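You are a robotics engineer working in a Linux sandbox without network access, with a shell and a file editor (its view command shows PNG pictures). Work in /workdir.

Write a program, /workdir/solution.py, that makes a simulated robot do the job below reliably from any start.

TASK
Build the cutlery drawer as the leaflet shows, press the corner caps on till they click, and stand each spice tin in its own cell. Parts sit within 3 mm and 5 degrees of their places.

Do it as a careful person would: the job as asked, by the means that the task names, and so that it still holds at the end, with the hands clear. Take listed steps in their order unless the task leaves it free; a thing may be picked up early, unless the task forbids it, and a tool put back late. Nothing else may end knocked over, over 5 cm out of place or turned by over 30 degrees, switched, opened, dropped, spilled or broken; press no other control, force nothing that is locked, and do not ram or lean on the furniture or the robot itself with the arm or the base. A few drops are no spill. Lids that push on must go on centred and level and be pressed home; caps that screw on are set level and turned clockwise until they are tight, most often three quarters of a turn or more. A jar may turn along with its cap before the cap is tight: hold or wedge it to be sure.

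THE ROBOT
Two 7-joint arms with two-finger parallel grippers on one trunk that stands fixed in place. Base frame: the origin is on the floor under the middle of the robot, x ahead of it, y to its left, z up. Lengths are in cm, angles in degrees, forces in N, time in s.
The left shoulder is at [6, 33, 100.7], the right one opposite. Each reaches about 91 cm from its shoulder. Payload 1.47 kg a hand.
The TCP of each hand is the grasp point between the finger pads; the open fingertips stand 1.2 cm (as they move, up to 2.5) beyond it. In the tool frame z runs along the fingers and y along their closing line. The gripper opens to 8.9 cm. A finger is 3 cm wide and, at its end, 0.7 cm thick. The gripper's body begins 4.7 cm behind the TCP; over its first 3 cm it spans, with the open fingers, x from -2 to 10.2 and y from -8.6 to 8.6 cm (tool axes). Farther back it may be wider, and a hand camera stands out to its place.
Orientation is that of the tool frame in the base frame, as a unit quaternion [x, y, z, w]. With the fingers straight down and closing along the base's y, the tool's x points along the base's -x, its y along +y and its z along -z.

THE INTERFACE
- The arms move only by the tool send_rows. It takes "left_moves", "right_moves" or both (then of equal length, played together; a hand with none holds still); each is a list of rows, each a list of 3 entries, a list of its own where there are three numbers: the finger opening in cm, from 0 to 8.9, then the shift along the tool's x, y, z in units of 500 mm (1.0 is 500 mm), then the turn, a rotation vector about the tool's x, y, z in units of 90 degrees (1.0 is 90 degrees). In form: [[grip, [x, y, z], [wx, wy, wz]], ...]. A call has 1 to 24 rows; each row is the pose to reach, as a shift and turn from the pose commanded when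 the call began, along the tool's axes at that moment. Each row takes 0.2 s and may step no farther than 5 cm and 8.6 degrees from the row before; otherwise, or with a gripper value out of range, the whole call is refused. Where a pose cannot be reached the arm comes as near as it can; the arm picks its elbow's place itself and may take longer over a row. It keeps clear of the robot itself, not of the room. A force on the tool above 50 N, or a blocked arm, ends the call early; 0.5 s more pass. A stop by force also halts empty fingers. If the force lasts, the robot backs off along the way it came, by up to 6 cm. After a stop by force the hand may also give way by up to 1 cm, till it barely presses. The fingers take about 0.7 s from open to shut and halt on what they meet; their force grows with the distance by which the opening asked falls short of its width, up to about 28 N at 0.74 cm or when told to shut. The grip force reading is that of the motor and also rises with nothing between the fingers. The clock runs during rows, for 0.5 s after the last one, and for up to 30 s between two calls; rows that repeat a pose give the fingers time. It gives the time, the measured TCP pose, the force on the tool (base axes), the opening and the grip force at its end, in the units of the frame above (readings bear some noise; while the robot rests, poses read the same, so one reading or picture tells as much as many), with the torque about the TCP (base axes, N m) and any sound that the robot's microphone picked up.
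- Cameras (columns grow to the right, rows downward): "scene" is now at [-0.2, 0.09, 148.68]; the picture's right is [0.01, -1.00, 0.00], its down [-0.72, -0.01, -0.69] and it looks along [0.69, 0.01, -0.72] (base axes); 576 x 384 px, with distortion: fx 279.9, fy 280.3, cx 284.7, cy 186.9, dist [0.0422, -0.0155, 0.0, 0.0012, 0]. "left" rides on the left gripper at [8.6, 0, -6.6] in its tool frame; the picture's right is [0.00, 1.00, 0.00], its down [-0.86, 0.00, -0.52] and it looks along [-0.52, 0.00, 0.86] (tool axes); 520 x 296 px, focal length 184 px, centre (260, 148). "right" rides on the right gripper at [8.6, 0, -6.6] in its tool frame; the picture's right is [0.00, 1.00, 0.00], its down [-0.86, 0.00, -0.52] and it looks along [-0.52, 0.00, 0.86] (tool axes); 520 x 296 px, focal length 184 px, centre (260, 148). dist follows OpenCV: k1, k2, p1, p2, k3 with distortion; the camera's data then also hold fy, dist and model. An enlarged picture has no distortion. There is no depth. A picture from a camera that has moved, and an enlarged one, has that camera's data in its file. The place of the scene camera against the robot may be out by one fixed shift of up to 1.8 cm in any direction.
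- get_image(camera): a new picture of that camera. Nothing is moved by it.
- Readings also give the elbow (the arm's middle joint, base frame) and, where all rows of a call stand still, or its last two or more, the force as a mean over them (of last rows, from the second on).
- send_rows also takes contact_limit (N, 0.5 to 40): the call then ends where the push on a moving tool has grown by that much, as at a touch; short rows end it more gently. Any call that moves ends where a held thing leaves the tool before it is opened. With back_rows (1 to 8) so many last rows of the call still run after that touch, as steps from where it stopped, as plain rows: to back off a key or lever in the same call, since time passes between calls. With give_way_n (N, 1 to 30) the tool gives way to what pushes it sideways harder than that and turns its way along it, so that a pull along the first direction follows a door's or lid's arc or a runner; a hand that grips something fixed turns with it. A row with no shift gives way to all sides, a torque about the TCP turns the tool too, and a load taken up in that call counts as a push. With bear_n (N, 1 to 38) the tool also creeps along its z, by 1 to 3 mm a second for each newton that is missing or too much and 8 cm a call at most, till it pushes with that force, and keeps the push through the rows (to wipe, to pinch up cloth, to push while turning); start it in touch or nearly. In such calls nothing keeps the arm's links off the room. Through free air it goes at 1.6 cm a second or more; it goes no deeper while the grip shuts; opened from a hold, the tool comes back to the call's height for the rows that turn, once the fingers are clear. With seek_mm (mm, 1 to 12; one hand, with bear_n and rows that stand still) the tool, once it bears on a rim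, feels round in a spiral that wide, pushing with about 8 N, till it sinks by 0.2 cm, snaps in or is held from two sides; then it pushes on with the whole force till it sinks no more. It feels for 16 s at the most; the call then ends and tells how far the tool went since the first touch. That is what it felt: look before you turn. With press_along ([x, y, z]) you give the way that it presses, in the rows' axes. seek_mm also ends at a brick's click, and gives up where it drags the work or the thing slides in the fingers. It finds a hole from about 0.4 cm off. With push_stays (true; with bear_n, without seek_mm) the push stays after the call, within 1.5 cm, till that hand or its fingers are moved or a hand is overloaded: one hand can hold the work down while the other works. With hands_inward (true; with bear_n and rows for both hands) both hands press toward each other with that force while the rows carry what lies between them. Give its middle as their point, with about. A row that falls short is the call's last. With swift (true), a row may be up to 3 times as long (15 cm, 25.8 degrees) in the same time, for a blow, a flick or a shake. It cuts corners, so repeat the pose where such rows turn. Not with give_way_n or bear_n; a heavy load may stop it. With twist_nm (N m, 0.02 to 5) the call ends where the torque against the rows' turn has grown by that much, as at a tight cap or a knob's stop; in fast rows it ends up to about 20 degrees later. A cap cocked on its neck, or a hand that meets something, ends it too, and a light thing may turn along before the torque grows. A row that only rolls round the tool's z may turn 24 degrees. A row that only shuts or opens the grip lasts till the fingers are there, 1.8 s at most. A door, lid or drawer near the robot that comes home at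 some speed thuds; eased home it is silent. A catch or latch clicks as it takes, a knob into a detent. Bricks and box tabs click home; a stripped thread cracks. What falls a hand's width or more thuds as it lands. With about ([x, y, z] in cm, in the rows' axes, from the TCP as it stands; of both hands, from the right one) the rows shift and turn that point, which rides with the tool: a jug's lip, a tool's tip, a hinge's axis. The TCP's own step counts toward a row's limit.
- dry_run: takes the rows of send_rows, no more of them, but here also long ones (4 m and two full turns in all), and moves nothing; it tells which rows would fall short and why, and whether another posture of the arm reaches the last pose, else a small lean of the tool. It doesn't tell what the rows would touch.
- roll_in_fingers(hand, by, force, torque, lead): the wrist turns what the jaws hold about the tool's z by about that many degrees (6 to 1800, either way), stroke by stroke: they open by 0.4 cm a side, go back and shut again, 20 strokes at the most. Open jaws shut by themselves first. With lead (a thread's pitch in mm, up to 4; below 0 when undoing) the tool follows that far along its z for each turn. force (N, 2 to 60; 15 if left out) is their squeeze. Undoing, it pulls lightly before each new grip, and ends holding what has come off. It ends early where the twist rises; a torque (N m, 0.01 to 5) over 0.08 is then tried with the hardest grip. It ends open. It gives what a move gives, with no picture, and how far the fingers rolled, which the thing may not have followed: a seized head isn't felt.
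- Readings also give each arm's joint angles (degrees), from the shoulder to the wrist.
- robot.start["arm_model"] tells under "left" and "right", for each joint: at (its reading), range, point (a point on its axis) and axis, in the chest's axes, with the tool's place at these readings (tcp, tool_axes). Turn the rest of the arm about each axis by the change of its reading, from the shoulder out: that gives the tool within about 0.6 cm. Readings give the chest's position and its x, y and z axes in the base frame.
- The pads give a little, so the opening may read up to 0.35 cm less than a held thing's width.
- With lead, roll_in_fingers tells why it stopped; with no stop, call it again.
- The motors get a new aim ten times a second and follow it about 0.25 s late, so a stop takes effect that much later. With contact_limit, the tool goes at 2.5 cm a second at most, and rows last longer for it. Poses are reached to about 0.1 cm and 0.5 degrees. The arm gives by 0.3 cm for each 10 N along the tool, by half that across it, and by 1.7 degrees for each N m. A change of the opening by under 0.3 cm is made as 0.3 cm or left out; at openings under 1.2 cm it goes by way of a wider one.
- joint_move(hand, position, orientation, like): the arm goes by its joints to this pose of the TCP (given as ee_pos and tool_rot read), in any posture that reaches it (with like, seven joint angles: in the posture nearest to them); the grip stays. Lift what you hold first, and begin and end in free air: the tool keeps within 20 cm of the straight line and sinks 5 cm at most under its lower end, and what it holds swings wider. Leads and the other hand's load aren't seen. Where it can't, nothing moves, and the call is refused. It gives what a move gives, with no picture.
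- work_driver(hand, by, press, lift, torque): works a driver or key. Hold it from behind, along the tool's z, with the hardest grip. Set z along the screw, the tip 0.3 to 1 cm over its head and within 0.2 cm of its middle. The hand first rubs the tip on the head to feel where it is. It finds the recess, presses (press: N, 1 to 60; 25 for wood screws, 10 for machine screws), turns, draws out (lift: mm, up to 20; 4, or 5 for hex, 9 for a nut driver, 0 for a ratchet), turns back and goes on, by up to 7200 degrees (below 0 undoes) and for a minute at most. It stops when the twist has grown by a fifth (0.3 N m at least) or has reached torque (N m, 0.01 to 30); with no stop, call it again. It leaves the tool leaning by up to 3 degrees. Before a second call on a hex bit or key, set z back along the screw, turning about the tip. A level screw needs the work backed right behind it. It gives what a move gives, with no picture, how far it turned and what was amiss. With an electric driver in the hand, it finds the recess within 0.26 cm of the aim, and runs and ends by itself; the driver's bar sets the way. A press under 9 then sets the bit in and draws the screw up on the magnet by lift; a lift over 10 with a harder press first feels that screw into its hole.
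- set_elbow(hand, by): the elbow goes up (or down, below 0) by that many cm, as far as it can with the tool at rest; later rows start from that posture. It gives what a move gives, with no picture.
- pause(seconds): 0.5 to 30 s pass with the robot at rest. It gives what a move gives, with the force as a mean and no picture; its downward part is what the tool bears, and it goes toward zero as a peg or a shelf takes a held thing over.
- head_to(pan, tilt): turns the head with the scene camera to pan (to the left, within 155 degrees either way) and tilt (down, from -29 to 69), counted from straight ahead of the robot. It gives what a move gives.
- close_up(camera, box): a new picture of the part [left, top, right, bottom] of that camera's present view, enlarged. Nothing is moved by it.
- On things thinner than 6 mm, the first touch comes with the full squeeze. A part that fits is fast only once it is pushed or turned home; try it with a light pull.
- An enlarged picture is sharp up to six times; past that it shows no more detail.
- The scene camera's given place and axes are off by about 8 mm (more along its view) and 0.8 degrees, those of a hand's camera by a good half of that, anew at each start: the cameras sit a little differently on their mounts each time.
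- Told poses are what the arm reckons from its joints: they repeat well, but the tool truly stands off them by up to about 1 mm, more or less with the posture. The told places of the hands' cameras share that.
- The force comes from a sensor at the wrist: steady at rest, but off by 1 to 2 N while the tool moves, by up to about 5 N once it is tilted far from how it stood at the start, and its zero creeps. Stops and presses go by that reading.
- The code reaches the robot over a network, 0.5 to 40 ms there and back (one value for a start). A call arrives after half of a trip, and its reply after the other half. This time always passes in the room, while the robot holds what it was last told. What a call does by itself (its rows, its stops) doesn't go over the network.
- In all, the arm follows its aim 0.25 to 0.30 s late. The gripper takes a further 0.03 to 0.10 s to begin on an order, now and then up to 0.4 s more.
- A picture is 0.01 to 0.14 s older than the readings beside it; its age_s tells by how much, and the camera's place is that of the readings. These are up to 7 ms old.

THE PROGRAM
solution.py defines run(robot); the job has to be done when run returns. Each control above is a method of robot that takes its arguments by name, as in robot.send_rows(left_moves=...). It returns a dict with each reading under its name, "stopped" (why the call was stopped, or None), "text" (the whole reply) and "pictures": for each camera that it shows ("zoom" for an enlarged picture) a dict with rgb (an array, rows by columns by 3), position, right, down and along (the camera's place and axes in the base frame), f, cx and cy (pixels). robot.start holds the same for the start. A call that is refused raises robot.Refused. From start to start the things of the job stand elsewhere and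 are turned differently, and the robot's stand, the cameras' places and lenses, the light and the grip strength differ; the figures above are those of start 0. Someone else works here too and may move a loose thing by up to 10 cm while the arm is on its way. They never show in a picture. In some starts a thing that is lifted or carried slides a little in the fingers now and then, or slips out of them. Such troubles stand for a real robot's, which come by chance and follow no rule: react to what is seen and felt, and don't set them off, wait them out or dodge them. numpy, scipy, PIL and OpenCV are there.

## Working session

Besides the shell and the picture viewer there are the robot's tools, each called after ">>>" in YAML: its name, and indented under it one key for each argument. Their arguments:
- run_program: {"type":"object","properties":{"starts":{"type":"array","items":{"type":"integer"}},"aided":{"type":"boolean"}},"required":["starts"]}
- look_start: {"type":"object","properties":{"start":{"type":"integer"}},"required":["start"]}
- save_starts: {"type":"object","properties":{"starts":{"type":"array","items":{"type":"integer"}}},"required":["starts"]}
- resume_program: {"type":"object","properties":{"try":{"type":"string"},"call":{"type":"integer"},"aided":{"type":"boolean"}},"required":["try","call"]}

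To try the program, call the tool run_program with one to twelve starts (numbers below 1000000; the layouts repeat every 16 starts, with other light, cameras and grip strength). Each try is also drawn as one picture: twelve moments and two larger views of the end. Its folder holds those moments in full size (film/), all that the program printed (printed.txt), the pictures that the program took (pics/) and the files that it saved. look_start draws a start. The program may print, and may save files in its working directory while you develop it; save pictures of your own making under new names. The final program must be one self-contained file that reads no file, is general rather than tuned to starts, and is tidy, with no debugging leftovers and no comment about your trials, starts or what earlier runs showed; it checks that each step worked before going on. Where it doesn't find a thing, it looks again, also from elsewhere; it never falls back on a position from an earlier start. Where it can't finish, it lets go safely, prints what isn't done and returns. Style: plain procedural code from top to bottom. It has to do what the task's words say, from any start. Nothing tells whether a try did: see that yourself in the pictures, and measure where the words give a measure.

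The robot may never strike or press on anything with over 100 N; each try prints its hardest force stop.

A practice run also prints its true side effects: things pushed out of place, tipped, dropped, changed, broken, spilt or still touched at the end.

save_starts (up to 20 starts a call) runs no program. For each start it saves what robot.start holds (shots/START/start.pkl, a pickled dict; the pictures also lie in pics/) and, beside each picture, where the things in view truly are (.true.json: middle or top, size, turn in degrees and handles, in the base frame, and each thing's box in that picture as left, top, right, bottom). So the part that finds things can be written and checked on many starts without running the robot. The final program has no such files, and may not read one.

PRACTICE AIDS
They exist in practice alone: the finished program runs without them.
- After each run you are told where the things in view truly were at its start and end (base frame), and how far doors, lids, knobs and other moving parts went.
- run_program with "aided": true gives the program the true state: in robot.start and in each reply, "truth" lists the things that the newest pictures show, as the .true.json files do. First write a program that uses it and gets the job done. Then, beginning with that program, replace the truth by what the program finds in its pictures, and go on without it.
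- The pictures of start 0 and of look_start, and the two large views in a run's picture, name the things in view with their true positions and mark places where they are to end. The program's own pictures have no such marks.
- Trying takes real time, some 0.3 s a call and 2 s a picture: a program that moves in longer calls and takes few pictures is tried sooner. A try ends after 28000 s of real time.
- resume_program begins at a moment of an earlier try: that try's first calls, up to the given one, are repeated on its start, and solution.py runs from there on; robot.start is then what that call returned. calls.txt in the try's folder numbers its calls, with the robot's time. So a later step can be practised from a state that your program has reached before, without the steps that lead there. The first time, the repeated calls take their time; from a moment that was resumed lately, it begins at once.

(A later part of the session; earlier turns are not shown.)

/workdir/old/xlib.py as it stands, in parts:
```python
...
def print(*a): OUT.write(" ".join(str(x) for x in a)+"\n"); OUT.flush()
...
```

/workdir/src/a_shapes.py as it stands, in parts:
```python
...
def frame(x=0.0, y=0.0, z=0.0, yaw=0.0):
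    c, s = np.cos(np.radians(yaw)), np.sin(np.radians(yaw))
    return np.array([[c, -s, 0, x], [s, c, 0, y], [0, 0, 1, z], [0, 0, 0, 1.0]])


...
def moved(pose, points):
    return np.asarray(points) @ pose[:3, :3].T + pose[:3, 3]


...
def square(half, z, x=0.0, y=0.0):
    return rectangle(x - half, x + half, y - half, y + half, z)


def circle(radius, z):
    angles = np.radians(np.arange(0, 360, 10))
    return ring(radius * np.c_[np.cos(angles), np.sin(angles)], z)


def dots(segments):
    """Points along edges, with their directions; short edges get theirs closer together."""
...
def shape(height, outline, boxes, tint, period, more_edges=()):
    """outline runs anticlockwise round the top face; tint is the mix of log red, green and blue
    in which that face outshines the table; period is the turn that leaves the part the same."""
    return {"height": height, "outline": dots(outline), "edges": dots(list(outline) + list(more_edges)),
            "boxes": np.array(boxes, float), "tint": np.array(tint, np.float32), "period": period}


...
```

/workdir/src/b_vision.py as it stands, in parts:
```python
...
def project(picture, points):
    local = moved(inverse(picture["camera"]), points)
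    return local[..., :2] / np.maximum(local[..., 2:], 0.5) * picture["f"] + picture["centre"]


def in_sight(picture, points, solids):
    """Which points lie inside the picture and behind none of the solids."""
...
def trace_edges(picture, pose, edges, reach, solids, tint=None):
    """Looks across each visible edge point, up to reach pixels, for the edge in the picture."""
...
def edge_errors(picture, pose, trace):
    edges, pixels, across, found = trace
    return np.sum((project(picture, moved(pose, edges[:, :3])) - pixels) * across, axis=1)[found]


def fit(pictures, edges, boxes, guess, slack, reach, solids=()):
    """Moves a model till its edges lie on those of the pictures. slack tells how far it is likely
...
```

```bash
cd /workdir; cat src/e_handle.py src/f_steps.py src/g_run.py src/z_dbg.py
```

```text
# ---------------------------------------------------------------- choosing a grip

def grip_width(kind):
    return 2 * SHAPES[kind]["outline"][:, 1].max().round(1)


def grasp(kind, heading, tilt, along=0.0):
    """The tool's pose in a part's frame; the fingers' lowest corner is at a height that suits the kind."""
    lowest = 0.25 if kind == "cap" else 6.25 if kind in TIN_YS else 3.0 if kind == "post" else 2.7
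    pose = tool_pose([0, 0, 0], heading, tilt)
    pose[:3, 3] = [along - pose[0, 2], -pose[1, 2], lowest - moved(pose, [-1.5, 0, fingertip(grip_width(kind))])[2]]
    return pose


def clearance(pose, opening, solids):
    """The least distance between the gripper and the solids."""
    points = [np.stack(np.meshgrid(*[np.linspace(a, b, int((b - a) / 0.8) + 2) for a, b in box.reshape(3, 2)]), -1)
              for box in gripper_boxes(opening)]
    points = moved(pose, np.vstack([grid.reshape(-1, 3) for grid in points]))
    points = points[points[:, 2] < state["table"] + 12]
    least = 5.0
    for solid, boxes in solids:
        local = moved(inverse(solid), points)[:, None]
        outside = np.maximum(np.maximum(boxes[:, ::2] - local, local - boxes[:, 1::2]), 0)
        least = np.linalg.norm(outside, axis=2).min(initial=least)
    return least


def best_grip(hand, thing, start, targets, extra_costs=None):
    """The least awkward way to take a small part at start and put it at one of the targets:
    (cost, grasp, target), with an infinite cost where there is none."""
    kind, options = thing["kind"], []
    for heading in range(0, 360, 15 if kind in TIN_YS else 90):
        for tilt in range(0, 71, 5):
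            grip = grasp(kind, heading, tilt)
            cost = strain(hand, start @ grip) + abs(tilt - 22) / 15
            if cost < np.inf:
                options += [(cost + strain(hand, target @ grip) + extra, grip, target)
                            for target, extra in zip(targets, extra_costs or [0] * len(targets))]
    best, solids, crowding = (np.inf, None, None), obstacles(thing), {}
    for cost, grip, target in sorted(options, key=lambda option: option[0]):
        for pose in (start @ grip, target @ grip):
            if cost < best[0]:
                key = (pose.round(1) + 0.0).tobytes()
                if key not in crowding:
                    room = clearance(pose, grip_width(kind) + 0.8, solids)
                    crowding[key] = np.inf if room < 0.1 else 12 * max(0, 0.7 - room)
                cost += crowding[key]
        if cost < best[0]:
            best = cost, grip, target
    return best


def same_places(kind, pose):
    return [pose @ frame(yaw=yaw) for yaw in range(0, 360, max(SHAPES[kind]["period"], 15))]


def plan(thing, place):
    """How to bring a small part to its place in the drawer: (cost, hand, grasp, target, is it the place).
    Where one grip won't do, the part is first stood in the middle of the drawer floor."""
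    def direct(start):
        targets = same_places(thing["kind"], state["drawer"] @ place)
        ways = [(*best_grip(hand, thing, start, targets), hand) for hand in SIDE]
        cost, grip, target, hand = min(ways, key=lambda way: way[0])
        return cost, hand, grip, target, True

    best = direct(thing["pose"])
    if best[0] > 10 and not thing.get("relayed"):
        spots = [state["drawer"] @ frame(-1, 0, FLOOR_TOP, yaw) for yaw in range(0, 360, 30)]
        onward = [direct(spot)[0] + 6 for spot in spots]
        for hand in SIDE:
            cost, grip, target = best_grip(hand, thing, thing["pose"], spots, onward)
            if cost < best[0]:
                best = cost, hand, grip, target, False
    return best


# ---------------------------------------------------------------- taking and carrying

def pick(hand, thing, grip):
    """Looks once more from just above a thing, takes it and lifts it."""
    kind, width = thing["kind"], grip_width(thing["kind"])
    hover = 4.5 if kind in BOARDS or kind == "post" else 3.5
    travel(hand, raised(thing["pose"] @ grip, hover), 2.0 if kind in BOARDS else width + 2.0)
    pose, share = measure_standing(hand, kind, thing["pose"], 0.4)
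    if share < 0.6:
        raise Setback(f"the {kind} is not where it was")
    goal = frame(*pose[:3, 3], yaw_of(pose)) @ grip
    if kind in BOARDS:
        goal[:2, 3] = (pose @ grip)[:2, 3]
    else:
        set_opening(hand, width + 0.8)
    trim(hand, raised(goal, hover))
    move(hand, goal, contact_limit=6, rest=1)
    trim(hand, goal)
    set_opening(hand, 0)
    if abs(reading(hand, "opening") - width + 0.1) > 0.4:
        set_opening(hand, width + 1.2)
        raise Setback(f"the fingers did not get hold of the {kind}")
    state["loose"] = [other for other in state["loose"] if other is not thing]
    slip = difference(goal, hand_pose(hand)) * [1, 0, 1, 0, 1, 0]
    state["held"][hand] = {"kind": kind, "pose": inverse(grip @ twist(slip))}
    dbg("picked", kind, reading(hand, "opening"), reading(hand, "gripper_force"), slip)  #DBG
    move(hand, raised(hand_pose(hand), 3), pace=1.0)


def check_hold(hand):
    """Renews the pose of the held part in the fingers, where it may have slid."""
    held, tool = state["held"][hand], hand_pose(hand)
    form = SHAPES[held["kind"]]
    if reading(hand, "opening") < grip_width(held["kind"]) - 0.5:
        raise Setback(f"the {held['kind']} has left the fingers")
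    edges = np.c_[moved(held["pose"], form["edges"][:, :3]), form["edges"][:, 3:] @ held["pose"][:3, :3].T]
    picture = take_picture(hand, moved(tool, edges[:, :3]), 0.8)
    edges = edges[in_sight(picture, moved(tool, edges[:, :3]), held_solids(hand))]
    tool = picture["fingers"][0]
    pose, share = fit([picture], edges, [], tool, (0.3, 0.05, 0.3, 0.2, 2, 0.3), 0.4)
    dbg_fit("held " + held["kind"], [picture], {"edges": edges, "boxes": []}, tool, pose, share, [], [])  #DBG
    held["pose"] = inverse(tool) @ pose @ held["pose"]


def tool_for(hand, target):
    return target @ inverse(state["held"][hand]["pose"])


def release(hand):
    held = state["held"].pop(hand)
    set_opening(hand, max(grip_width(held["kind"]) + 0.8, 2.0))
    move(hand, raised(hand_pose(hand), 4.5), pace=1.5, rest=3)


def set_down(hand, target, force):
    """Lowers the held part till it bears on something. Tells how far above the target it then is."""
    glide(hand, raised(hand_pose(hand), tool_for(hand, target)[2, 3] - hand_pose(hand)[2, 3] + 0.5),
          pace=0.35, contact_limit=force) or glide(hand, raised(hand_pose(hand), -0.9), pace=0.1, contact_limit=force)
    gap = hand_pose(hand)[2, 3] - tool_for(hand, target)[2, 3]
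    dbg("set_down", gap, reading(hand, "wrist_force"))  #DBG
    return gap


# ---------------------------------------------------------------- the leaflet's steps

def get_ready():
    """Brings both hands to their sides with the cameras ahead, and finds the drawer floor with each."""
    for hand in SIDE:
        now = hand_pose(hand)
        shift = [48, 40 * SIDE[hand], 106] - now[:3, 3]
        follow({hand: [frame(*(shift * s)) @ now for s in np.linspace(0, 1, int(np.linalg.norm(shift) / 4) + 2)]})
    for hand in SIDE:
        go_home(hand)
    state["drawer"] = find_floor("left")
    state["table"] = state["drawer"][2, 3]
    for hand in SIDE:
        calibrate(hand, state["drawer"])


def draw_floor_near():
    """Slides the floor by its two front pegs to where both arms reach its back."""
    start = state["drawer"]
    pull, turn = np.clip(start[0, 3] - 64.5, 0, 4.5), np.clip(9 - yaw_of(start), -20, 20)
    grips = {hand: tool_pose([-PEG_X, PEG_Y * side, FLOOR_TOP + 3.1], 0, 0) for hand, side in SIDE.items()}
    for hand in SIDE:
        park(hand)
    for hand in SIDE:
        state["opening"][hand] = 3.0
        move(hand, at_cruise(start @ grips[hand]), raised(start @ grips[hand], 5), rest=3)
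    track_drawer("right", [take_picture("right")])
    start = state["drawer"]
    for hand in SIDE:
        move(hand, start @ grips[hand], contact_limit=6)
        trim(hand, start @ grips[hand])
    for hand in SIDE:
        set_opening(hand, 0)
    way = [frame(-pull * s) @ start @ frame(yaw=turn * s) for s in np.linspace(0, 1, 20)]
    gripped = all(abs(reading(hand, "opening") - 0.75) < 0.3 for hand in SIDE)
    if gripped:
        follow({hand: [pose @ grips[hand] for pose in way] for hand in SIDE}, contact_limit=20)
    left, right = (hand_pose(hand)[:2, 3] for hand in SIDE)
    yaw = np.degrees(np.arctan2(*(left - right)[::-1])) - 90
    state["drawer"] = frame(*(left + right) / 2, state["table"], yaw) @ frame(PEG_X)
    for hand in SIDE:
        set_opening(hand, 3.0)
        move(hand, at_cruise(hand_pose(hand)))
    view_drawer("right")


def view_drawer(hand, heading=0.0):
    picture = look_down(hand, *moved(state["drawer"], [-1, 0, 0])[:2], 30, yaw_of(state["drawer"]) + heading)
    track_drawer(hand, [picture])
    return picture


def corner_place(corner, z):
    sx, sy, yaw = CORNERS[corner]
    return frame(sx * PEG_X, sy * PEG_Y, z, yaw)


def bring(kind, place):
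    """Takes the handiest small part of a kind and holds it over its place. Gives the hand and that place."""
    finder = "right" if kind in TIN_YS else "left"
    survey(finder, {kind: 1})
    if not loose(kind):
        raise Setback(f"no {kind} was found")
    thing = min(loose(kind), key=lambda thing: plan(thing, place)[0] - 100 * thing.get("relayed", 0))
    if not thing.get("relayed"):
        spot = thing["pose"][:2, 3]
        found = scan(finder, list(TIN_YS) if kind in TIN_YS else ["post", "cap"], *spot, 11)
        found = [other for other in found if other["kind"] == kind]
        if not found:
            raise Setback(f"the {kind} is not where it was")
        thing = min(found, key=lambda other: np.linalg.norm(other["pose"][:2, 3] - spot))
    while True:
        cost, hand, grip, target, final = plan(thing, place)
        if cost == np.inf:
            raise Setback(f"no grip reaches the {kind}")
        dbg("plan", kind, show(thing["pose"]), cost, hand, tool_angles(thing["pose"] @ grip), tool_angles(target @ grip), final)  #DBG
        local = inverse(state["drawer"]) @ target
        untangle(hand)
        pick(hand, thing, grip)
        lift = PEG_HEIGHT + 1.2 if kind == "post" else WALL_HEIGHT + 2 if kind in TIN_YS else 2.2
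        over = raised(tool_for(hand, target), lift)
        aside = frame(*moved(frame(yaw=yaw_of(over)), [-4.5 * final, 0, 0]))
        travel(hand, aside @ over)
        check_hold(hand)
        pictures = [take_picture(hand), take_picture(hand, target[:3, 3], 4.0)]
        if final:
            track_drawer(hand, pictures)
            return hand, local, lift
        trim(hand, raised(tool_for(hand, target), lift))
        set_down(hand, target, 4)
        release(hand)
        thing = {"kind": kind, "pose": target, "relayed": True}
        state["loose"].append(thing)


def confirm(hand, name, kind, place, wide=None):
    """Measures a part in the drawer and enters it as built."""
    slack = (0.2, 0.2, 0.2, 1, 0.5, 0.5) if kind in BOARDS else (0.2, 0.2, 0.3, 0.5, 0.5, 4)
    pose, share = measure(hand, kind, state["drawer"] @ place, 0.3, slack, drawer_solids(name), wide)
    state["built"][name] = {"kind": kind, "pose": inverse(state["drawer"]) @ pose}
    dbg("confirm", name, difference(state["drawer"] @ place, pose), share)  #DBG


def fit_post(corner):
    hand, place, lift = bring("post", corner_place(corner, FLOOR_TOP))
    target = state["drawer"] @ place
    move(hand, raised(tool_for(hand, target), lift), raised(tool_for(hand, target), PEG_HEIGHT + 0.5), rest=3)
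    trim(hand, raised(tool_for(hand, target), PEG_HEIGHT + 0.5))
    gap = set_down(hand, target, 8)
    release(hand)
    set_opening(hand, 5)
    confirm(hand, corner + " post", "post", place)


def run(robot):
    state.clear()
    state.update({"robot": robot, "reading": dict(robot.start), "opening": dict.fromkeys(SIDE, WIDE_OPEN),
                  "mount": dict.fromkeys(SIDE, CAMERA_MOUNT), "table as seen": {}, "held": {}, "loose": [],
                  "racks": [], "built": {"floor": {"kind": "floor", "pose": frame()}}})
    get_ready()
    draw_floor_near()
    survey("right", {"rail": 1, "divider": 3})
    survey("right", dict.fromkeys(TIN_YS, 1))
    survey("left", {"long wall": 2, "short wall": 2})
    survey("left", {"post": 4, "cap": 4})
    for corner in CORNERS:
        fit_post(corner)
    view_drawer("left")
    dbg_state()  #DBG

import pickle, time, os, traceback
np.set_printoptions(suppress=True, precision=2, linewidth=250)
_D = {"n": 0, "k": 0, "out": open("out.txt", "w")}
def dbg(*a):
    _D["out"].write("[%d %.0fs] " % (_D["n"], state["reading"]["time_s"]) + " ".join("%.2f" % x if isinstance(x, (float, np.floating)) else str(x) for x in a) + "\n"); _D["out"].flush()
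def show(T):
    lean = np.degrees(np.arccos(min(1, T[2, 2])))
    return "(%.2f %.2f %.2f y%.1f%s)" % (*T[:3, 3], yaw_of(T), " lean%.1f" % lean if lean > .3 else "")
_KNOWN = ("time_s", "left_", "right_", "chest", "head", "left joints", "right joints", "truth", "taken")
def dbg_call(control, arguments, reply):
    _D["n"] += 1
    if control in ("send_rows", "joint_move", "pause"):
        extra = [l for l in reply["text"].split("\n") if not l.startswith(_KNOWN)]
        if extra: dbg("   !", control, extra)
        if control == "joint_move": dbg("joint_move", arguments["hand"], reply[arguments["hand"] + "_joint angles"])
        for h in SIDE:
            if h + "_moves" in arguments:
                dbg("      >", h, len(arguments[h + "_moves"]), reading(h, "ee_pos"), tool_angles(hand_pose(h)), reply[h + "_opening"], reply[h + "_wrist_force"], reply[h + "_wrist_torque"], reading(h, "joint angles").round().astype(int))
def dbg_fit(kind, pictures, form, guess, pose, share, shares, solids):
    _D["k"] += 1
    dbg("   fit#%d" % _D["k"], kind, show(pose), "d", difference(guess, pose), float(share), np.array(shares))
    ims = []
    for p in pictures:
        im = np.ascontiguousarray(p["rgb"].astype(np.uint8)[..., ::-1]); P = moved(pose, form["edges"][:, :3])
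        for u, v in project(p, P[in_sight(p, P, [(pose, form["boxes"]), *solids])]):
            cv2.circle(im, (int(round(u)), int(round(v))), 1, (255, 0, 255), -1)
        cv2.putText(im, "%d %s %.2f" % (_D["k"], kind, share), (4, 14), 0, .5, (0, 0, 255)); ims.append(im)
    cv2.imwrite("fit%03d.jpg" % _D["k"], np.hstack(ims))
    with open("fit%03d.pkl" % _D["k"], "wb") as f:
        pickle.dump((kind, [dict(p, rgb=cv2.imencode(".jpg", p["rgb"].astype(np.uint8), [1, 97])[1]) for p in pictures], form, guess, pose, solids), f)
def dbg_state(tag=""):
    dbg("STATE saved", tag)
    pickle.dump({k: v for k, v in state.items() if k not in ("robot", "reading")} | {"arm_model": state["reading"]["arm_model"]}, open("state%d.pkl" % _D["n"], "wb"))
```

```bash
cd /workdir; ls runs; ls runs/009_start2 | head -30; grep -v ' > ' runs/009_start2/out.txt | cut -c1-220 | tail -50; echo; tail -22 runs/009_start2/out.txt | cut -c1-260
```

```text
002_start3
003_start2
004_start2
005_start11
005_start2
005_start4
006_start2
007_start2
008_start2
009_start2
calls.txt
film
film.png
fit001.jpg
fit001.pkl
fit002.jpg
fit002.pkl
fit003.jpg
fit003.pkl
fit004.jpg
fit004.pkl
fit005.jpg
fit005.pkl
fit006.jpg
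fit006.pkl
fit007.jpg
fit007.pkl
fit008.jpg
fit008.pkl
fit009.jpg
fit009.pkl
fit010.jpg
fit010.pkl
fit011.jpg
fit011.pkl
fit012.jpg
fit012.pkl
fit013.jpg
fit013.pkl
fit014.jpg
[121 124s]    fit#38 cap (69.31 40.46 74.01 y19.6) d [ 0.05 -0.17  0.01  0.    0.   -0.37] 0.33 [0.5 1. ]
[121 124s]    colour cap [93.16 87.93 86.95]
[121 124s]   candidate cap 0.50 (58.50 43.00 74.00 y0.0)
[122 124s]    fit#39 cap (58.50 42.82 74.00 y3.5) d [-0.   -0.18  0.    0.    0.    3.54] 0.78 [0.5 1. ]
[122 124s]    colour cap [119.8  113.92 111.9 ]
[122 124s] scan 60 49 []
[124 128s]   candidate post 0.71 (74.80 37.00 74.00 y10.0)
[125 128s]    fit#40 post (74.82 37.05 73.99 y6.6) d [ 0.03  0.05 -0.01  0.   -0.   -3.42] 0.71 [1.   0.93]
[125 128s]    colour post [259.07 255.41 253.37]
[125 128s]   candidate cap 0.59 (76.70 49.20 74.00 y0.0)
[126 128s]    fit#41 cap (76.71 49.16 74.01 y-4.2) d [ 0.01 -0.04  0.02  0.   -0.   -4.21] 0.78 [0.61 0.61]
[126 128s]    colour cap [79.58 75.88 76.2 ]
[126 128s]   candidate cap 0.37 (69.50 40.50 74.00 y20.0)
[127 128s]    fit#42 cap (69.31 40.30 74.01 y20.3) d [-0.25 -0.12  0.01 -0.    0.    0.34] 0.73 [1. 1.]
[127 128s]    colour cap [104.99 100.61 100.64]
[127 128s] scan 78 49 [('post', '(74.82 37.05 73.99 y6.6)'), ('cap', '(69.31 40.30 74.01 y20.3)')]
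[129 131s] scan 68 23 []
[131 134s]   candidate post 0.74 (61.80 36.80 74.00 y0.0)
[132 134s]    fit#43 post (61.77 36.85 73.99 y2.9) d [-0.03  0.05 -0.01 -0.   -0.    2.87] 0.76 [1. 1.]
[132 134s]    colour post [242.39 238.44 244.49]
[132 134s]   candidate post 0.73 (74.80 37.20 74.00 y10.0)
[133 134s]    fit#44 post (74.79 37.30 73.98 y7.0) d [ 0.01  0.1  -0.02 -0.    0.   -3.02] 0.79 [1. 1.]
[133 134s]    colour post [262.44 254.01 247.47]
[133 134s]   candidate cap 0.54 (69.20 40.20 74.00 y20.0)
[134 134s]    fit#45 cap (69.33 40.43 74.00 y19.4) d [ 0.2   0.17 -0.   -0.   -0.   -0.57] 0.48 [0.56 0.5 ]
[134 134s]    colour cap [114.76 108.03 109.42]
[134 134s] scan 68 31 [('post', '(61.77 36.85 73.99 y2.9)'), ('post', '(74.79 37.30 73.98 y7.0)')]
[136 137s]   candidate post 0.83 (80.24 36.85 74.00 y-20.0)
[137 137s]    fit#46 post (80.29 36.83 73.99 y-20.4) d [ 0.06 -0.   -0.01 -0.   -0.   -0.39] 0.80 [1. 1.]
[137 137s]    colour post [261.35 256.83 255.85]
[137 137s]   candidate post 0.77 (74.74 37.15 74.00 y10.0)
[138 137s]    fit#47 post (74.72 37.15 74.00 y6.4) d [-0.01  0.    0.   -0.   -0.   -3.57] 0.76 [1.   0.76]
[138 137s]    colour post [198.14 194.83 199.9 ]
[138 137s]   candidate cap 0.54 (69.44 40.25 74.00 y20.0)
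[139 137s]    fit#48 cap (69.24 40.27 74.01 y19.7) d [-0.18  0.08  0.01 -0.    0.   -0.26] 0.56 [0.5  0.94]
[139 137s]    colour cap [96.69 92.9  96.39]
[139 137s] scan 80.24 36.85 [('post', '(80.29 36.83 73.99 y-20.4)'), ('post', '(74.72 37.15 74.00 y6.4)')]
[139 137s] plan post (80.29 36.83 73.99 y-20.4) 7.15 left [-20.39  25.    -0.  ] [-81.21  25.     0.  ] False
[141 142s] joint_move left [-14.8, 1.3, 6.5, 109.5, 1.8, 59.3, -8.9]
[143 146s]    fit#49 post (80.25 36.85 74.02 y-19.8) d [-0.04  0.    0.03 -0.   -0.    0.6 ] 0.63 [0.97 0.91]
[143 146s]    colour post [114.77 113.07 121.78]
[148 152s] picked post 2.58 28.2 [ 0.02 -0.    0.04  0.   -0.14 -0.  ]
[151 158s]    fit#50 held post (63.54 -1.18 86.24 y-81.2 lean154.5) d [ 0.07 -0.   -0.1  -0.02  0.46 -0.01] 0.73 []
[158 167s]    ! send_rows ["stopped in row 9 (left hand): the force on the tool changed by as much as was asked; the commanded pose now lies on the row's line, as far along as the tool got"]
[158 167s] set_down 0.14 [-0.6  0.7  1.3]
[160 170s] plan post (63.60 -1.60 75.61 y-81.2) 0.47 right [98.79 25.   -0.  ] [ 8.79 25.    0.  ] True
[164 180s]    fit#51 post (63.65 -1.61 75.61 y-81.4) d [ 0.02  0.05 -0.    0.    0.   -0.2 ] 0.81 [0.93 0.93]
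[164 180s]    colour post [165.93 162.23 160.44]
[167 185s] picked post 2.58 27.7 [ 0.03 -0.    0.03  0.   -0.01 -0.  ]
[169 187s]    ! send_rows ['stopped in row 2 (right hand): the held thing left the tool; the commanded pose is now the measured one']

[154 159s]       > left 2 [63.54 -1.15 86.01] [-81.4   24.41   0.13] 2.58 [-0.6, 0.8, 0.6] [-0.04, -0.07, 0.03] [  0  40  32  91   0  40 -58]
[155 160s]       > left 2 [63.53 -1.15 85.85] [-81.32  24.4    0.11] 2.58 [-0.5, 1.1, 0.7] [-0.08, -0.05, 0.02] [  0  40  32  91   0  40 -58]
[156 161s]       > left 2 [63.52 -1.17 85.96] [-81.32  24.4    0.11] 2.58 [-0.6, 0.8, 0.5] [-0.04, -0.08, 0.04] [  0  40  32  91   0  40 -58]
[157 164s]       > left 13 [63.51 -1.14 81.81] [-81.32  24.4    0.11] 2.58 [-0.6, 1.0, 0.6] [-0.06, -0.07, 0.03] [  1  44  31  92  -1  35 -59]
[158 167s]    ! send_rows ["stopped in row 9 (left hand): the force on the tool changed by as much as was asked; the commanded pose now lies on the row's line, as far along as the tool got"]
[158 167s]       > left 11 [63.58 -1.16 81.48] [-81.32  24.4    0.11] 2.58 [-0.6, 0.7, 1.3] [-0.09, -0.11, 0.05] [  1  45  31  92  -1  35 -59]
[158 167s] set_down 0.14 [-0.6  0.7  1.3]
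[159 168s]       > left 2 [63.58 -1.16 81.48] [-81.32  24.4    0.11] 3.46 [-0.9, 1.1, 1.0] [-0.09, -0.12, 0.05] [  1  45  31  92  -1  35 -59]
[160 170s]       > left 7 [63.52 -1.19 86.02] [-81.32  24.4    0.11] 3.46 [-0.6, 1.2, 1.1] [-0.1, -0.07, 0.02] [  0  40  32  91   0  40 -58]
[160 170s] plan post (63.60 -1.60 75.61 y-81.2) 0.47 right [98.79 25.   -0.  ] [ 8.79 25.    0.  ] True
[161 174s]       > left 15 [59.94 45.88 99.08] [ 0.12 14.95 -0.02] 3.46 [-0.4, -0.8, 1.0] [0.12, -0.01, 0.03] [-24   5  10 112   4  49 -16]
[162 179s]       > right 22 [63.65 -2.04 85.97] [98.82 24.99 -0.04] 4.64 [0.3, -0.1, -0.2] [0.03, 0.05, 0.04] [-23  63  68  84 -37  58 -57]
[163 180s]       > right 1 [63.65 -2.04 85.97] [98.82 24.99 -0.04] 4.64 [0.3, -0.1, -0.3] [0.02, 0.04, 0.03] [-23  63  68  84 -37  58 -57]
[164 180s]    fit#51 post (63.65 -1.61 75.61 y-81.4) d [ 0.02  0.05 -0.    0.    0.   -0.2 ] 0.81 [0.93 0.93]
[164 180s]    colour post [165.93 162.23 160.44]
[165 181s]       > right 2 [63.65 -2.04 85.97] [98.82 24.99 -0.04] 3.46 [0.2, -0.3, -0.2] [0.05, 0.03, 0.03] [-23  63  68  84 -37  58 -57]
[166 184s]       > right 2 [63.69 -1.99 81.46] [98.75 25.05 -0.12] 3.46 [0.3, -0.2, 0.0] [0.02, 0.03, 0.03] [-22  66  65  84 -40  54 -57]
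[167 185s]       > right 2 [63.69 -1.99 81.48] [98.82 24.99 -0.04] 2.58 [0.2, -0.2, 0.2] [0.02, 0.02, 0.03] [-22  66  65  84 -40  54 -57]
[167 185s] picked post 2.58 27.7 [ 0.03 -0.    0.03  0.   -0.01 -0.  ]
[168 186s]       > right 4 [63.75 -2.   84.54] [98.75 25.05 -0.12] 2.55 [0.1, -0.3, 0.1] [0.03, -0.02, 0.01] [-23  64  67  84 -38  57 -57]
[169 187s]    ! send_rows ['stopped in row 2 (right hand): the held thing left the tool; the commanded pose is now the measured one']
[169 187s]       > right 22 [63.7  -2.04 86.75] [98.75 25.05 -0.12] 0.00 [0.4, -0.2, -0.6] [0.04, 0.06, 0.03] [-23  62  68  83 -37  59 -57]
```

View /workdir/start0/pics/000_scene.png

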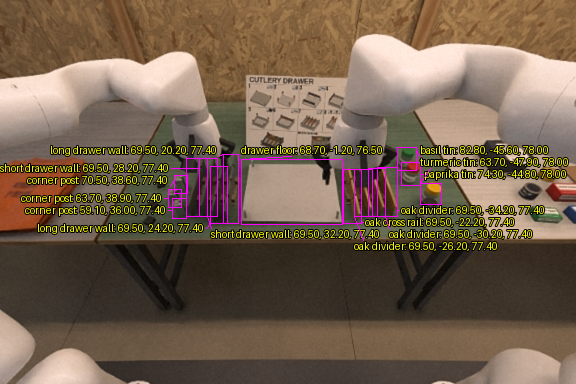

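View /workdir/runs/009_start2/film.png

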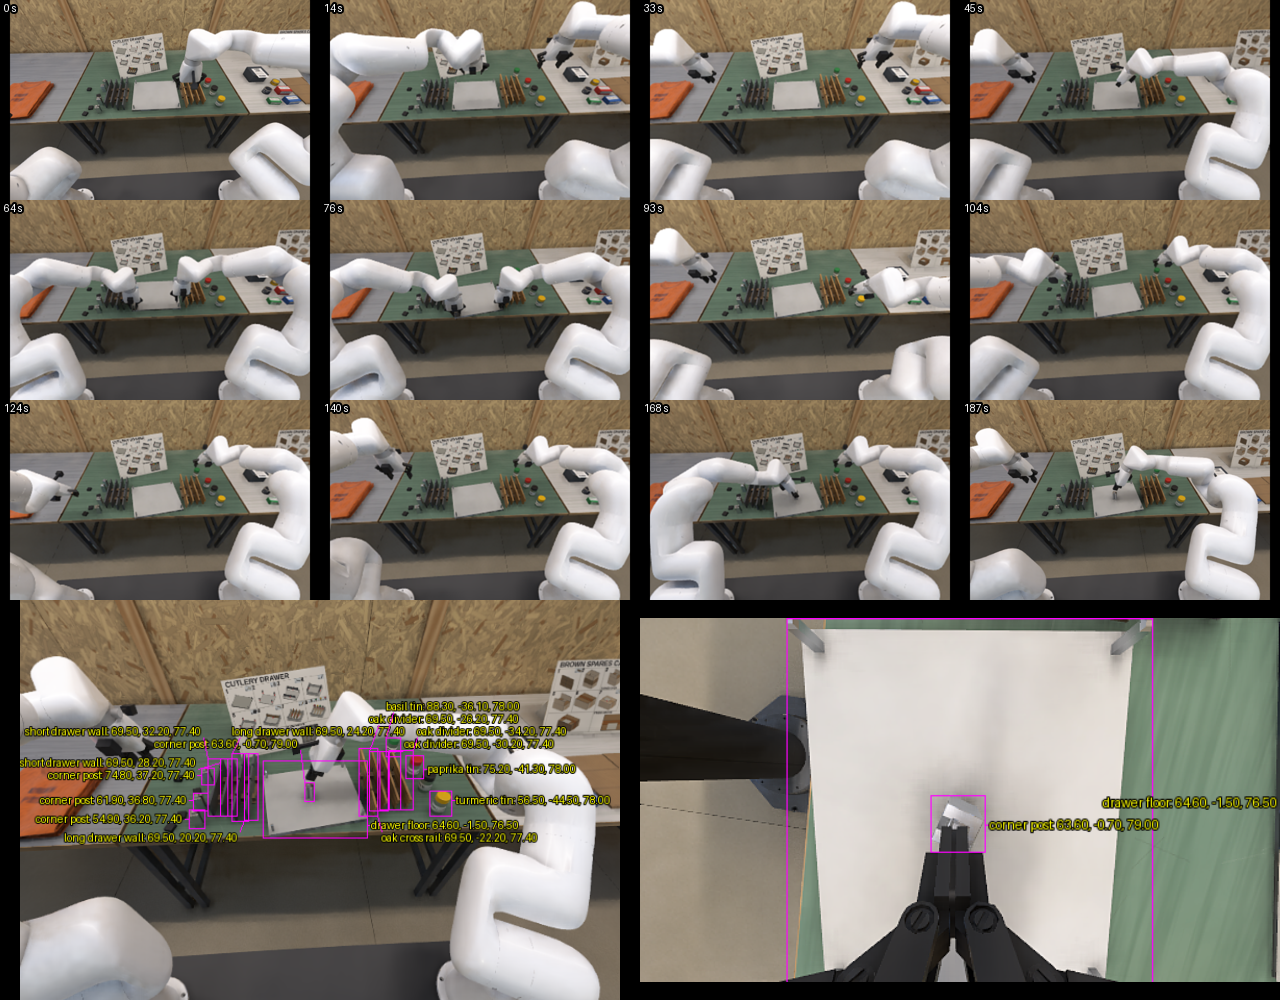

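```bash
cd /workdir; cat mont.py; grep 'fit#.* cap' runs/009_start2/out.txt | cut -c1-200; cd runs/009_start2; python3 ../../mont.py ../../m1.png 3 fit038.jpg fit039.jpg fit041.jpg fit042.jpg fit045.jpg fit048.jpg fit049.jpg fit050.jpg fit051.jpg
```

```text
import sys
from PIL import Image
out=sys.argv[1]; n=int(sys.argv[2]); fs=sys.argv[3:]
ims=[Image.open(f).convert('RGB') for f in fs]
w=max(i.width for i in ims);h=max(i.height for i in ims)
im=Image.new('RGB',(w*n,h*((len(ims)+n-1)//n)))
for k,i in enumerate(ims): im.paste(i,((k%n)*w,(k//n)*h))
im.save(out)
[99 106s]    fit#26 cap (58.32 43.05 73.99 y4.5) d [-0.08  0.15 -0.01  0.   -0.    4.52] 0.67 [0.5  0.61]
[100 106s]    fit#27 cap (69.22 40.57 74.01 y19.7) d [ 0.26  0.08  0.01 -0.   -0.   -0.3 ] 0.50 [0.5 1. ]
[101 106s]    fit#28 cap (53.48 45.24 74.00 y72.5) d [ 0.19  0.19  0.    0.   -0.    2.51] 0.63 [0.61 0.5 ]
[107 109s]    fit#32 cap (76.63 49.21 74.01 y-4.2) d [ 0.03  0.01  0.01 -0.    0.   -4.19] 0.50 [0.5 1. ]
[108 109s]    fit#33 cap (69.25 40.42 74.01 y19.8) d [-0.04  0.04  0.01  0.   -0.   -0.23] 0.83 [0.5 1. ]
[109 109s]    fit#34 cap (58.43 42.84 74.01 y4.2) d [-0.07  0.04  0.02  0.    0.    4.23] 0.63 [1.   0.83]
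[120 124s]    fit#37 cap (53.52 45.02 74.00 y75.1) d [-0.11  0.17  0.   -0.    0.   -4.89] 0.61 [0.56 0.56]
[121 124s]    fit#38 cap (69.31 40.46 74.01 y19.6) d [ 0.05 -0.17  0.01  0.    0.   -0.37] 0.33 [0.5 1. ]
[122 124s]    fit#39 cap (58.50 42.82 74.00 y3.5) d [-0.   -0.18  0.    0.    0.    3.54] 0.78 [0.5 1. ]
[126 128s]    fit#41 cap (76.71 49.16 74.01 y-4.2) d [ 0.01 -0.04  0.02  0.   -0.   -4.21] 0.78 [0.61 0.61]
[127 128s]    fit#42 cap (69.31 40.30 74.01 y20.3) d [-0.25 -0.12  0.01 -0.    0.    0.34] 0.73 [1. 1.]
[134 134s]    fit#45 cap (69.33 40.43 74.00 y19.4) d [ 0.2   0.17 -0.   -0.   -0.   -0.57] 0.48 [0.56 0.5 ]
[139 137s]    fit#48 cap (69.24 40.27 74.01 y19.7) d [-0.18  0.08  0.01 -0.    0.   -0.26] 0.56 [0.5  0.94]
```

View /workdir/m1.png

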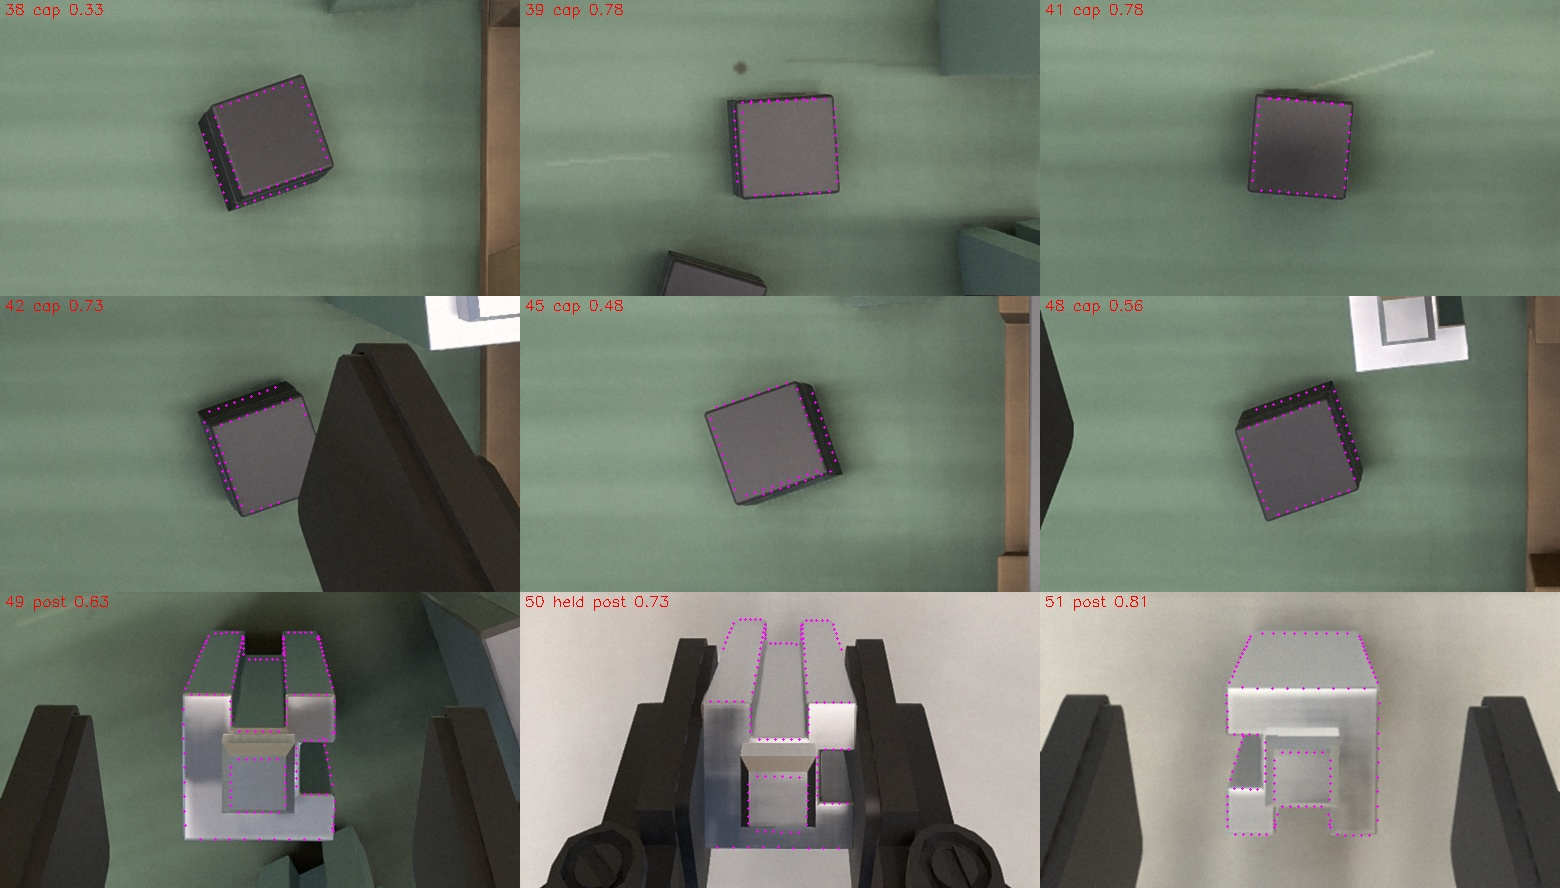

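```bash
cd /workdir; cat > off.py <<'E'
import pickle,glob,sys
exec(open('/workdir/src/a_shapes.py').read()+open('/workdir/src/b_vision.py').read())
np.set_printoptions(suppress=True, precision=3, linewidth=250)
def load(run,k):
    kind,pics,form,guess,pose,solids=pickle.load(open(f'/workdir/runs/{run}/fit{k:03d}.pkl','rb'))
    pics=[dict(p,rgb=cv2.imdecode(p['rgb'],1).astype(np.float32)) for p in pics]
    return kind,pics,form,guess,pose,solids
def overlay(p,pose,edges,solids,z=1):
    im=np.ascontiguousarray(p['rgb'].astype(np.uint8)[...,::-1]);P=moved(pose,edges[:,:3])
    im=cv2.resize(im,None,fx=z,fy=z,interpolation=cv2.INTER_CUBIC)
    for u,v in (project(p,P[in_sight(p,P,solids)])+.5)*z-.5: cv2.circle(im,(int(round(u)),int(round(v))),1,(255,0,255),-1)
    return im
E
cat > t2.py <<'E'
from off import *
ds=[load('009_start2',k) for k in (27,33,38,42,45,48)]
pics=[d[1][0] for d in ds]
for h in (1.2,1.3,1.4,1.5):
  for half in (1.35,1.4,1.45,1.5):
    f=shape(h, square(half,h), [(-half,half,-half,half,0,h)], (1,-2.1,1), 90, square(half,0))
    r=[fit([p],f['edges'],f['boxes'],frame(69.3,40.4,74,20),(0.6,0.6,.04,.01,.01,8),.4) for p in pics]
    print(h,half,np.array([x[1] for x in r]),np.std([x[0][:2,3] for x in r],axis=0))
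h,half=1.3,1.4
f=shape(h, square(half,h), [(-half,half,-half,half,0,h)], (1,-2.1,1), 90, square(half,0))
ims=[]
for p in pics:
    pose,_=fit([p],f['edges'],f['boxes'],frame(69.3,40.4,74,20),(0.6,0.6,.04,.01,.01,8),.4)
    ims.append(overlay(p,pose,f['edges'],[(pose,f['boxes'])],3)[180:720,510:1050])
cv2.imwrite('m1.png',np.vstack([np.hstack(ims[:3]),np.hstack(ims[3:])]))
E
python3 t2.py
```

```text
1.2 1.35 [0.852 1.    0.685 0.78  0.833 0.519] [0.087 0.106]
1.2 1.4 [0.685 0.722 0.5   0.575 0.926 0.796] [0.066 0.083]
1.2 1.45 [0.537 0.704 0.537 0.625 0.667 0.556] [0.086 0.101]
1.2 1.5 [0.889 0.685 0.63  0.795 0.611 0.556] [0.051 0.097]
1.3 1.35 [0.833 1.    0.648 0.634 0.685 0.537] [0.061 0.093]
1.3 1.4 [0.833 0.741 0.667 0.7   0.87  0.796] [0.062 0.085]
1.3 1.45 [0.519 0.704 0.315 0.675 0.593 0.63 ] [0.077 0.102]
1.3 1.5 [0.574 0.704 0.611 0.744 0.611 0.519] [0.085 0.112]
1.4 1.35 [0.963 1.    0.833 0.585 0.685 0.833] [0.046 0.081]
1.4 1.4 [0.833 0.667 0.667 0.65  0.685 0.593] [0.058 0.073]
1.4 1.45 [0.667 0.685 0.704 0.8   0.667 0.759] [0.058 0.101]
1.4 1.5 [0.741 0.704 0.741 0.667 0.63  0.63 ] [0.096 0.115]
1.5 1.35 [0.963 1.    1.    0.78  0.833 1.   ] [0.048 0.075]
1.5 1.4 [0.833 0.685 0.759 0.8   0.944 0.704] [0.06  0.072]
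1.5 1.45 [0.704 0.685 0.667 0.795 0.63  0.685] [0.099 0.095]
1.5 1.5 [0.759 0.704 0.685 0.872 0.556 0.593] [0.087 0.145]
```

View /workdir/m1.png

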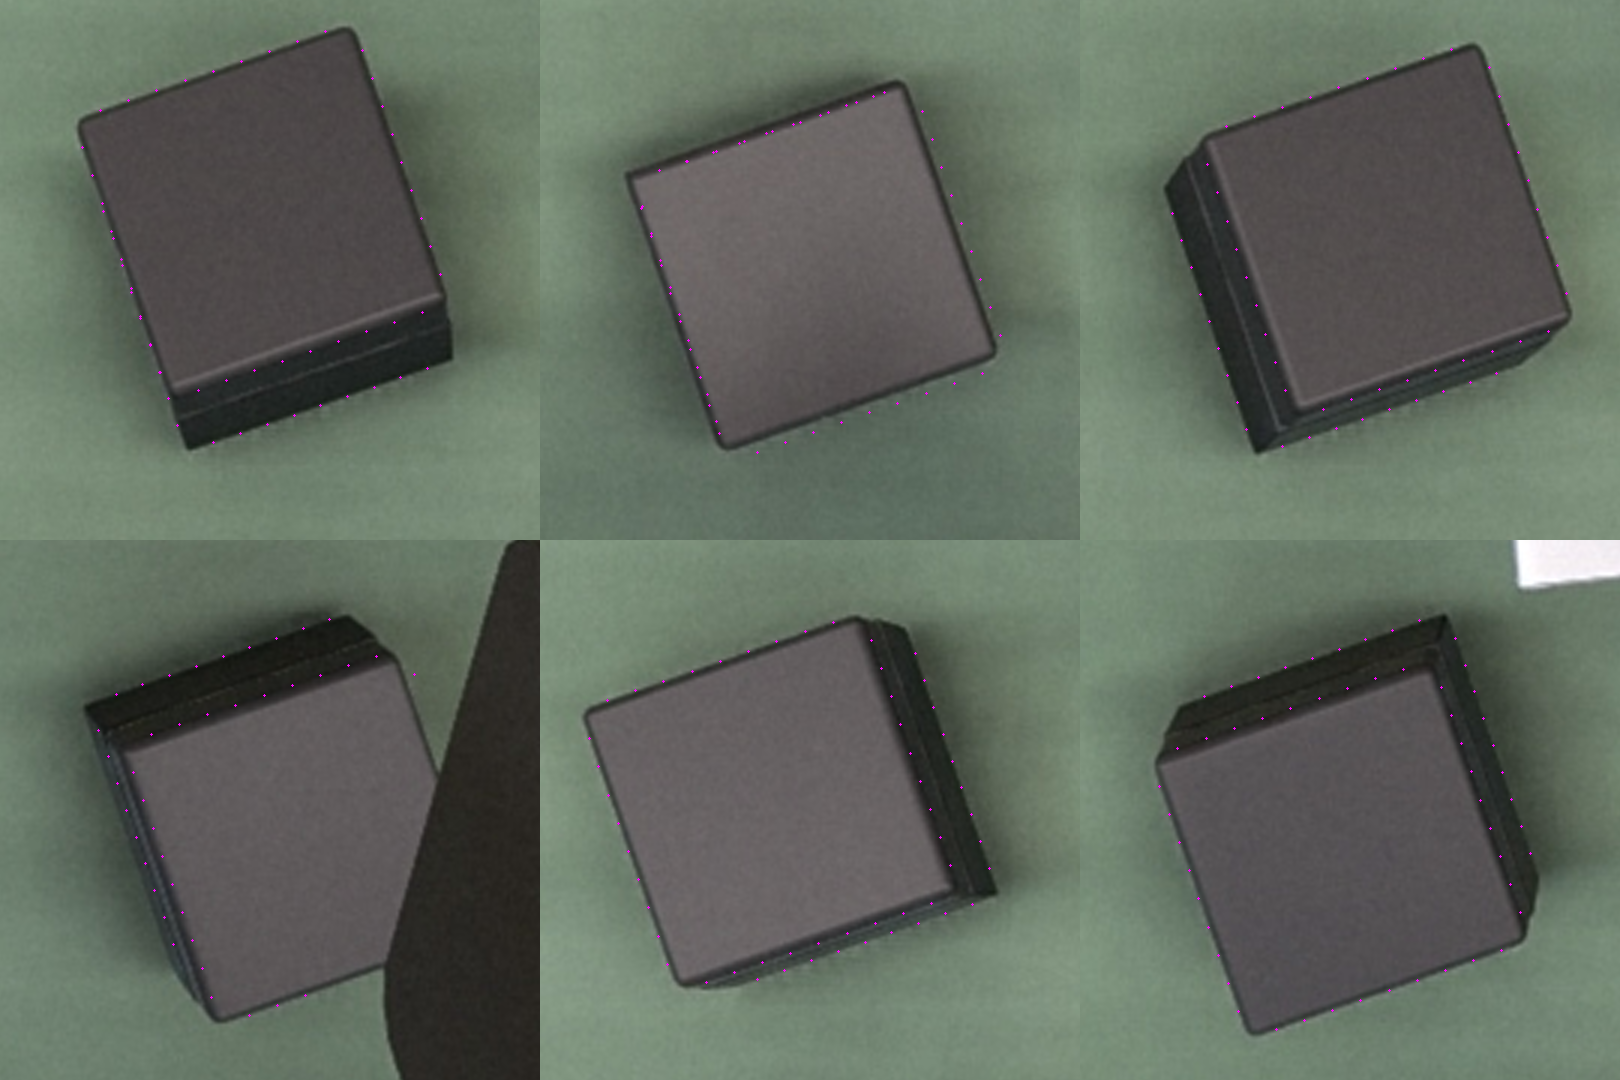

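```bash
cd /workdir; cat > t2.py <<'E'
from off import *
ds=[load('009_start2',k) for k in (27,33,38,42,45,48)]
pics=[d[1][0] for d in ds]
for h in (1.5,1.6,1.7,1.8):
  for half,hb in ((1.3,1.3),(1.3,1.35),(1.33,1.35),(1.35,1.35),(1.33,1.4),(1.36,1.4)):
    f=shape(h, square(half,h), [(-half,half,-half,half,0,h)], (1,-2.1,1), 90, square(hb,0))
    r=[fit([p],f['edges'],f['boxes'],frame(69.3,40.4,74,20),(0.6,0.6,.04,.01,.01,8),.4) for p in pics]
    e=[np.mean(np.minimum(abs(edge_errors(p,x[0],trace_edges(p,x[0],f['edges'],3,[(x[0],f['boxes'])]))),2)) for p,x in zip(pics,r)]
    print(h,half,hb,np.array([x[1] for x in r]),np.std([x[0][:2,3] for x in r],axis=0),np.mean(e).round(2))
E
python3 t2.py
```

```text
1.5 1.3 1.3 [0.833 0.833 0.759 0.738 0.593 0.778] [0.069 0.095] 0.71
1.5 1.3 1.35 [0.8   0.741 0.667 0.976 0.963 0.63 ] [0.052 0.07 ] 0.69
1.5 1.33 1.35 [1.    1.    0.667 1.    0.833 0.87 ] [0.046 0.072] 0.52
1.5 1.35 1.35 [0.963 1.    1.    0.78  0.833 1.   ] [0.048 0.075] 0.39
1.5 1.33 1.4 [0.673 0.833 0.778 0.976 0.944 0.833] [0.054 0.053] 0.64
1.5 1.36 1.4 [0.745 0.833 0.833 0.902 1.    0.833] [0.045 0.065] 0.53
1.6 1.3 1.3 [0.833 0.981 0.667 0.976 0.815 0.815] [0.073 0.096] 0.6
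1.6 1.3 1.35 [0.964 0.833 0.907 0.78  0.833 0.5  ] [0.053 0.068] 0.7
1.6 1.33 1.35 [0.796 1.    0.833 1.    0.944 0.944] [0.063 0.069] 0.52
1.6 1.35 1.35 [0.796 1.    0.833 0.902 0.926 1.   ] [0.058 0.078] 0.44
1.6 1.33 1.4 [0.891 0.852 0.852 0.829 0.778 0.667] [0.069 0.062] 0.73
1.6 1.36 1.4 [0.818 0.667 0.889 0.7   0.833 0.5  ] [0.058 0.073] 0.7
1.7 1.3 1.3 [0.833 0.963 0.963 0.78  0.5   0.796] [0.079 0.096] 0.69
1.7 1.3 1.35 [0.8   0.833 0.667 0.561 0.833 0.667] [0.076 0.07 ] 0.74
1.7 1.33 1.35 [0.833 1.    0.889 0.78  0.833 0.667] [0.092 0.087] 0.55
1.7 1.35 1.35 [0.741 1.    0.889 0.683 0.833 0.833] [0.083 0.089] 0.59
1.7 1.33 1.4 [0.982 0.981 0.759 0.951 0.852 0.63 ] [0.092 0.081] 0.57
1.7 1.36 1.4 [0.764 0.685 0.741 0.8   0.685 0.5  ] [0.084 0.087] 0.79
1.8 1.3 1.3 [0.667 0.926 0.667 0.78  0.833 0.667] [0.114 0.101] 0.75
1.8 1.3 1.35 [0.764 0.833 0.722 0.951 0.63  0.5  ] [0.128 0.086] 0.76
1.8 1.33 1.35 [0.944 1.    0.907 0.976 0.833 0.704] [0.125 0.105] 0.49
1.8 1.35 1.35 [0.907 0.833 0.926 0.78  0.833 0.5  ] [0.118 0.105] 0.64
1.8 1.33 1.4 [0.964 0.981 0.741 0.756 0.833 0.815] [0.117 0.105] 0.56
1.8 1.36 1.4 [0.8   0.519 0.593 0.875 0.685 0.648] [0.106 0.105] 0.83
```

```bash
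cd /workdir; cat > t2.py <<'E'
from off import *
for k in (49,51,46,47,43):
    kind,pics,form,guess,pose,solids=load('009_start2',k); p=pics[0]
    best=[]
    for h in (6.7,6.75,6.8,6.85,6.9):
        for half in (.42,.44,.46,.48,.5):
            e=dots(square(half,h)); t=trace_edges(p,pose,e,3,[])
            best.append((np.sum(np.minimum(abs(edge_errors(p,pose,t)),2))+2*(~t[3]).sum(),h,half))
    print(k,[(round(a,1),b,c) for a,b,c in sorted(best)[:3]])
E
python3 t2.py; cat tr.py; ls shots/0 shots/0/pics; python3 - <<'E'
import json,glob
for s in range(16):
    seen={}
    for f in glob.glob(f'/workdir/shots/{s}/pics/*.true.json'):
        d=json.load(open(f))
        for t in (d if isinstance(d,list) else d.get('things',d)):
            seen[json.dumps({k:v for k,v in t.items() if k!='box'})]=t
    if s==0: print(list(seen)[:2])
E
```

```text
49 [(np.float64(16.5), 6.75, 0.46), (np.float64(20.6), 6.7, 0.44), (np.float64(22.1), 6.9, 0.46)]
51 [(np.float64(18.0), 6.9, 0.46), (np.float64(18.4), 6.7, 0.46), (np.float64(21.1), 6.85, 0.46)]
46 [(np.float64(5.7), 6.9, 0.46), (np.float64(6.0), 6.85, 0.46), (np.float64(6.4), 6.8, 0.46)]
47 [(np.float64(5.4), 6.85, 0.46), (np.float64(8.5), 6.8, 0.46), (np.float64(12.6), 6.9, 0.46)]
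43 [(np.float64(4.4), 6.8, 0.46), (np.float64(8.6), 6.9, 0.5), (np.float64(12.5), 6.75, 0.46)]
import json,sys,glob
for s in range(16):
    seen={}
    for c in ['scene','left','right']:
        d=json.load(open(f'shots/{s}/pics/000_{c}.true.json'))
        for t in d['things']:
            seen[(t['name'],tuple(t['centre']))]=t
    print('---',s, [k for k in d if k not in('things','time_s')])
    for k in sorted(seen):
        t=seen[k]; print('  ',t['name'],t['centre'],t['size'],t['yaw'],t['tilt'],{a:b for a,b in t.items() if a not in('name','centre','size','yaw','tilt','box','foot_top_z')} or '')
shots/0:
pics
start.pkl

shots/0/pics:
000_left.json
000_left.png
000_left.true.json
000_right.json
000_right.png
000_right.true.json
000_scene.json
000_scene.png
000_scene.true.json
['{"name": "drawer floor", "centre": [68.7, -1.2, 76.5], "size": [33.0, 28.0, 5.0], "yaw": -91.0, "tilt": 0, "foot_top_z": [74.0, 79.0]}', '{"name": "corner post", "centre": [59.1, 36.0, 77.4], "size": [2.6, 2.6, 6.9], "yaw": -67.0, "tilt": 0, "foot_top_z": [74.0, 80.9]}']
```

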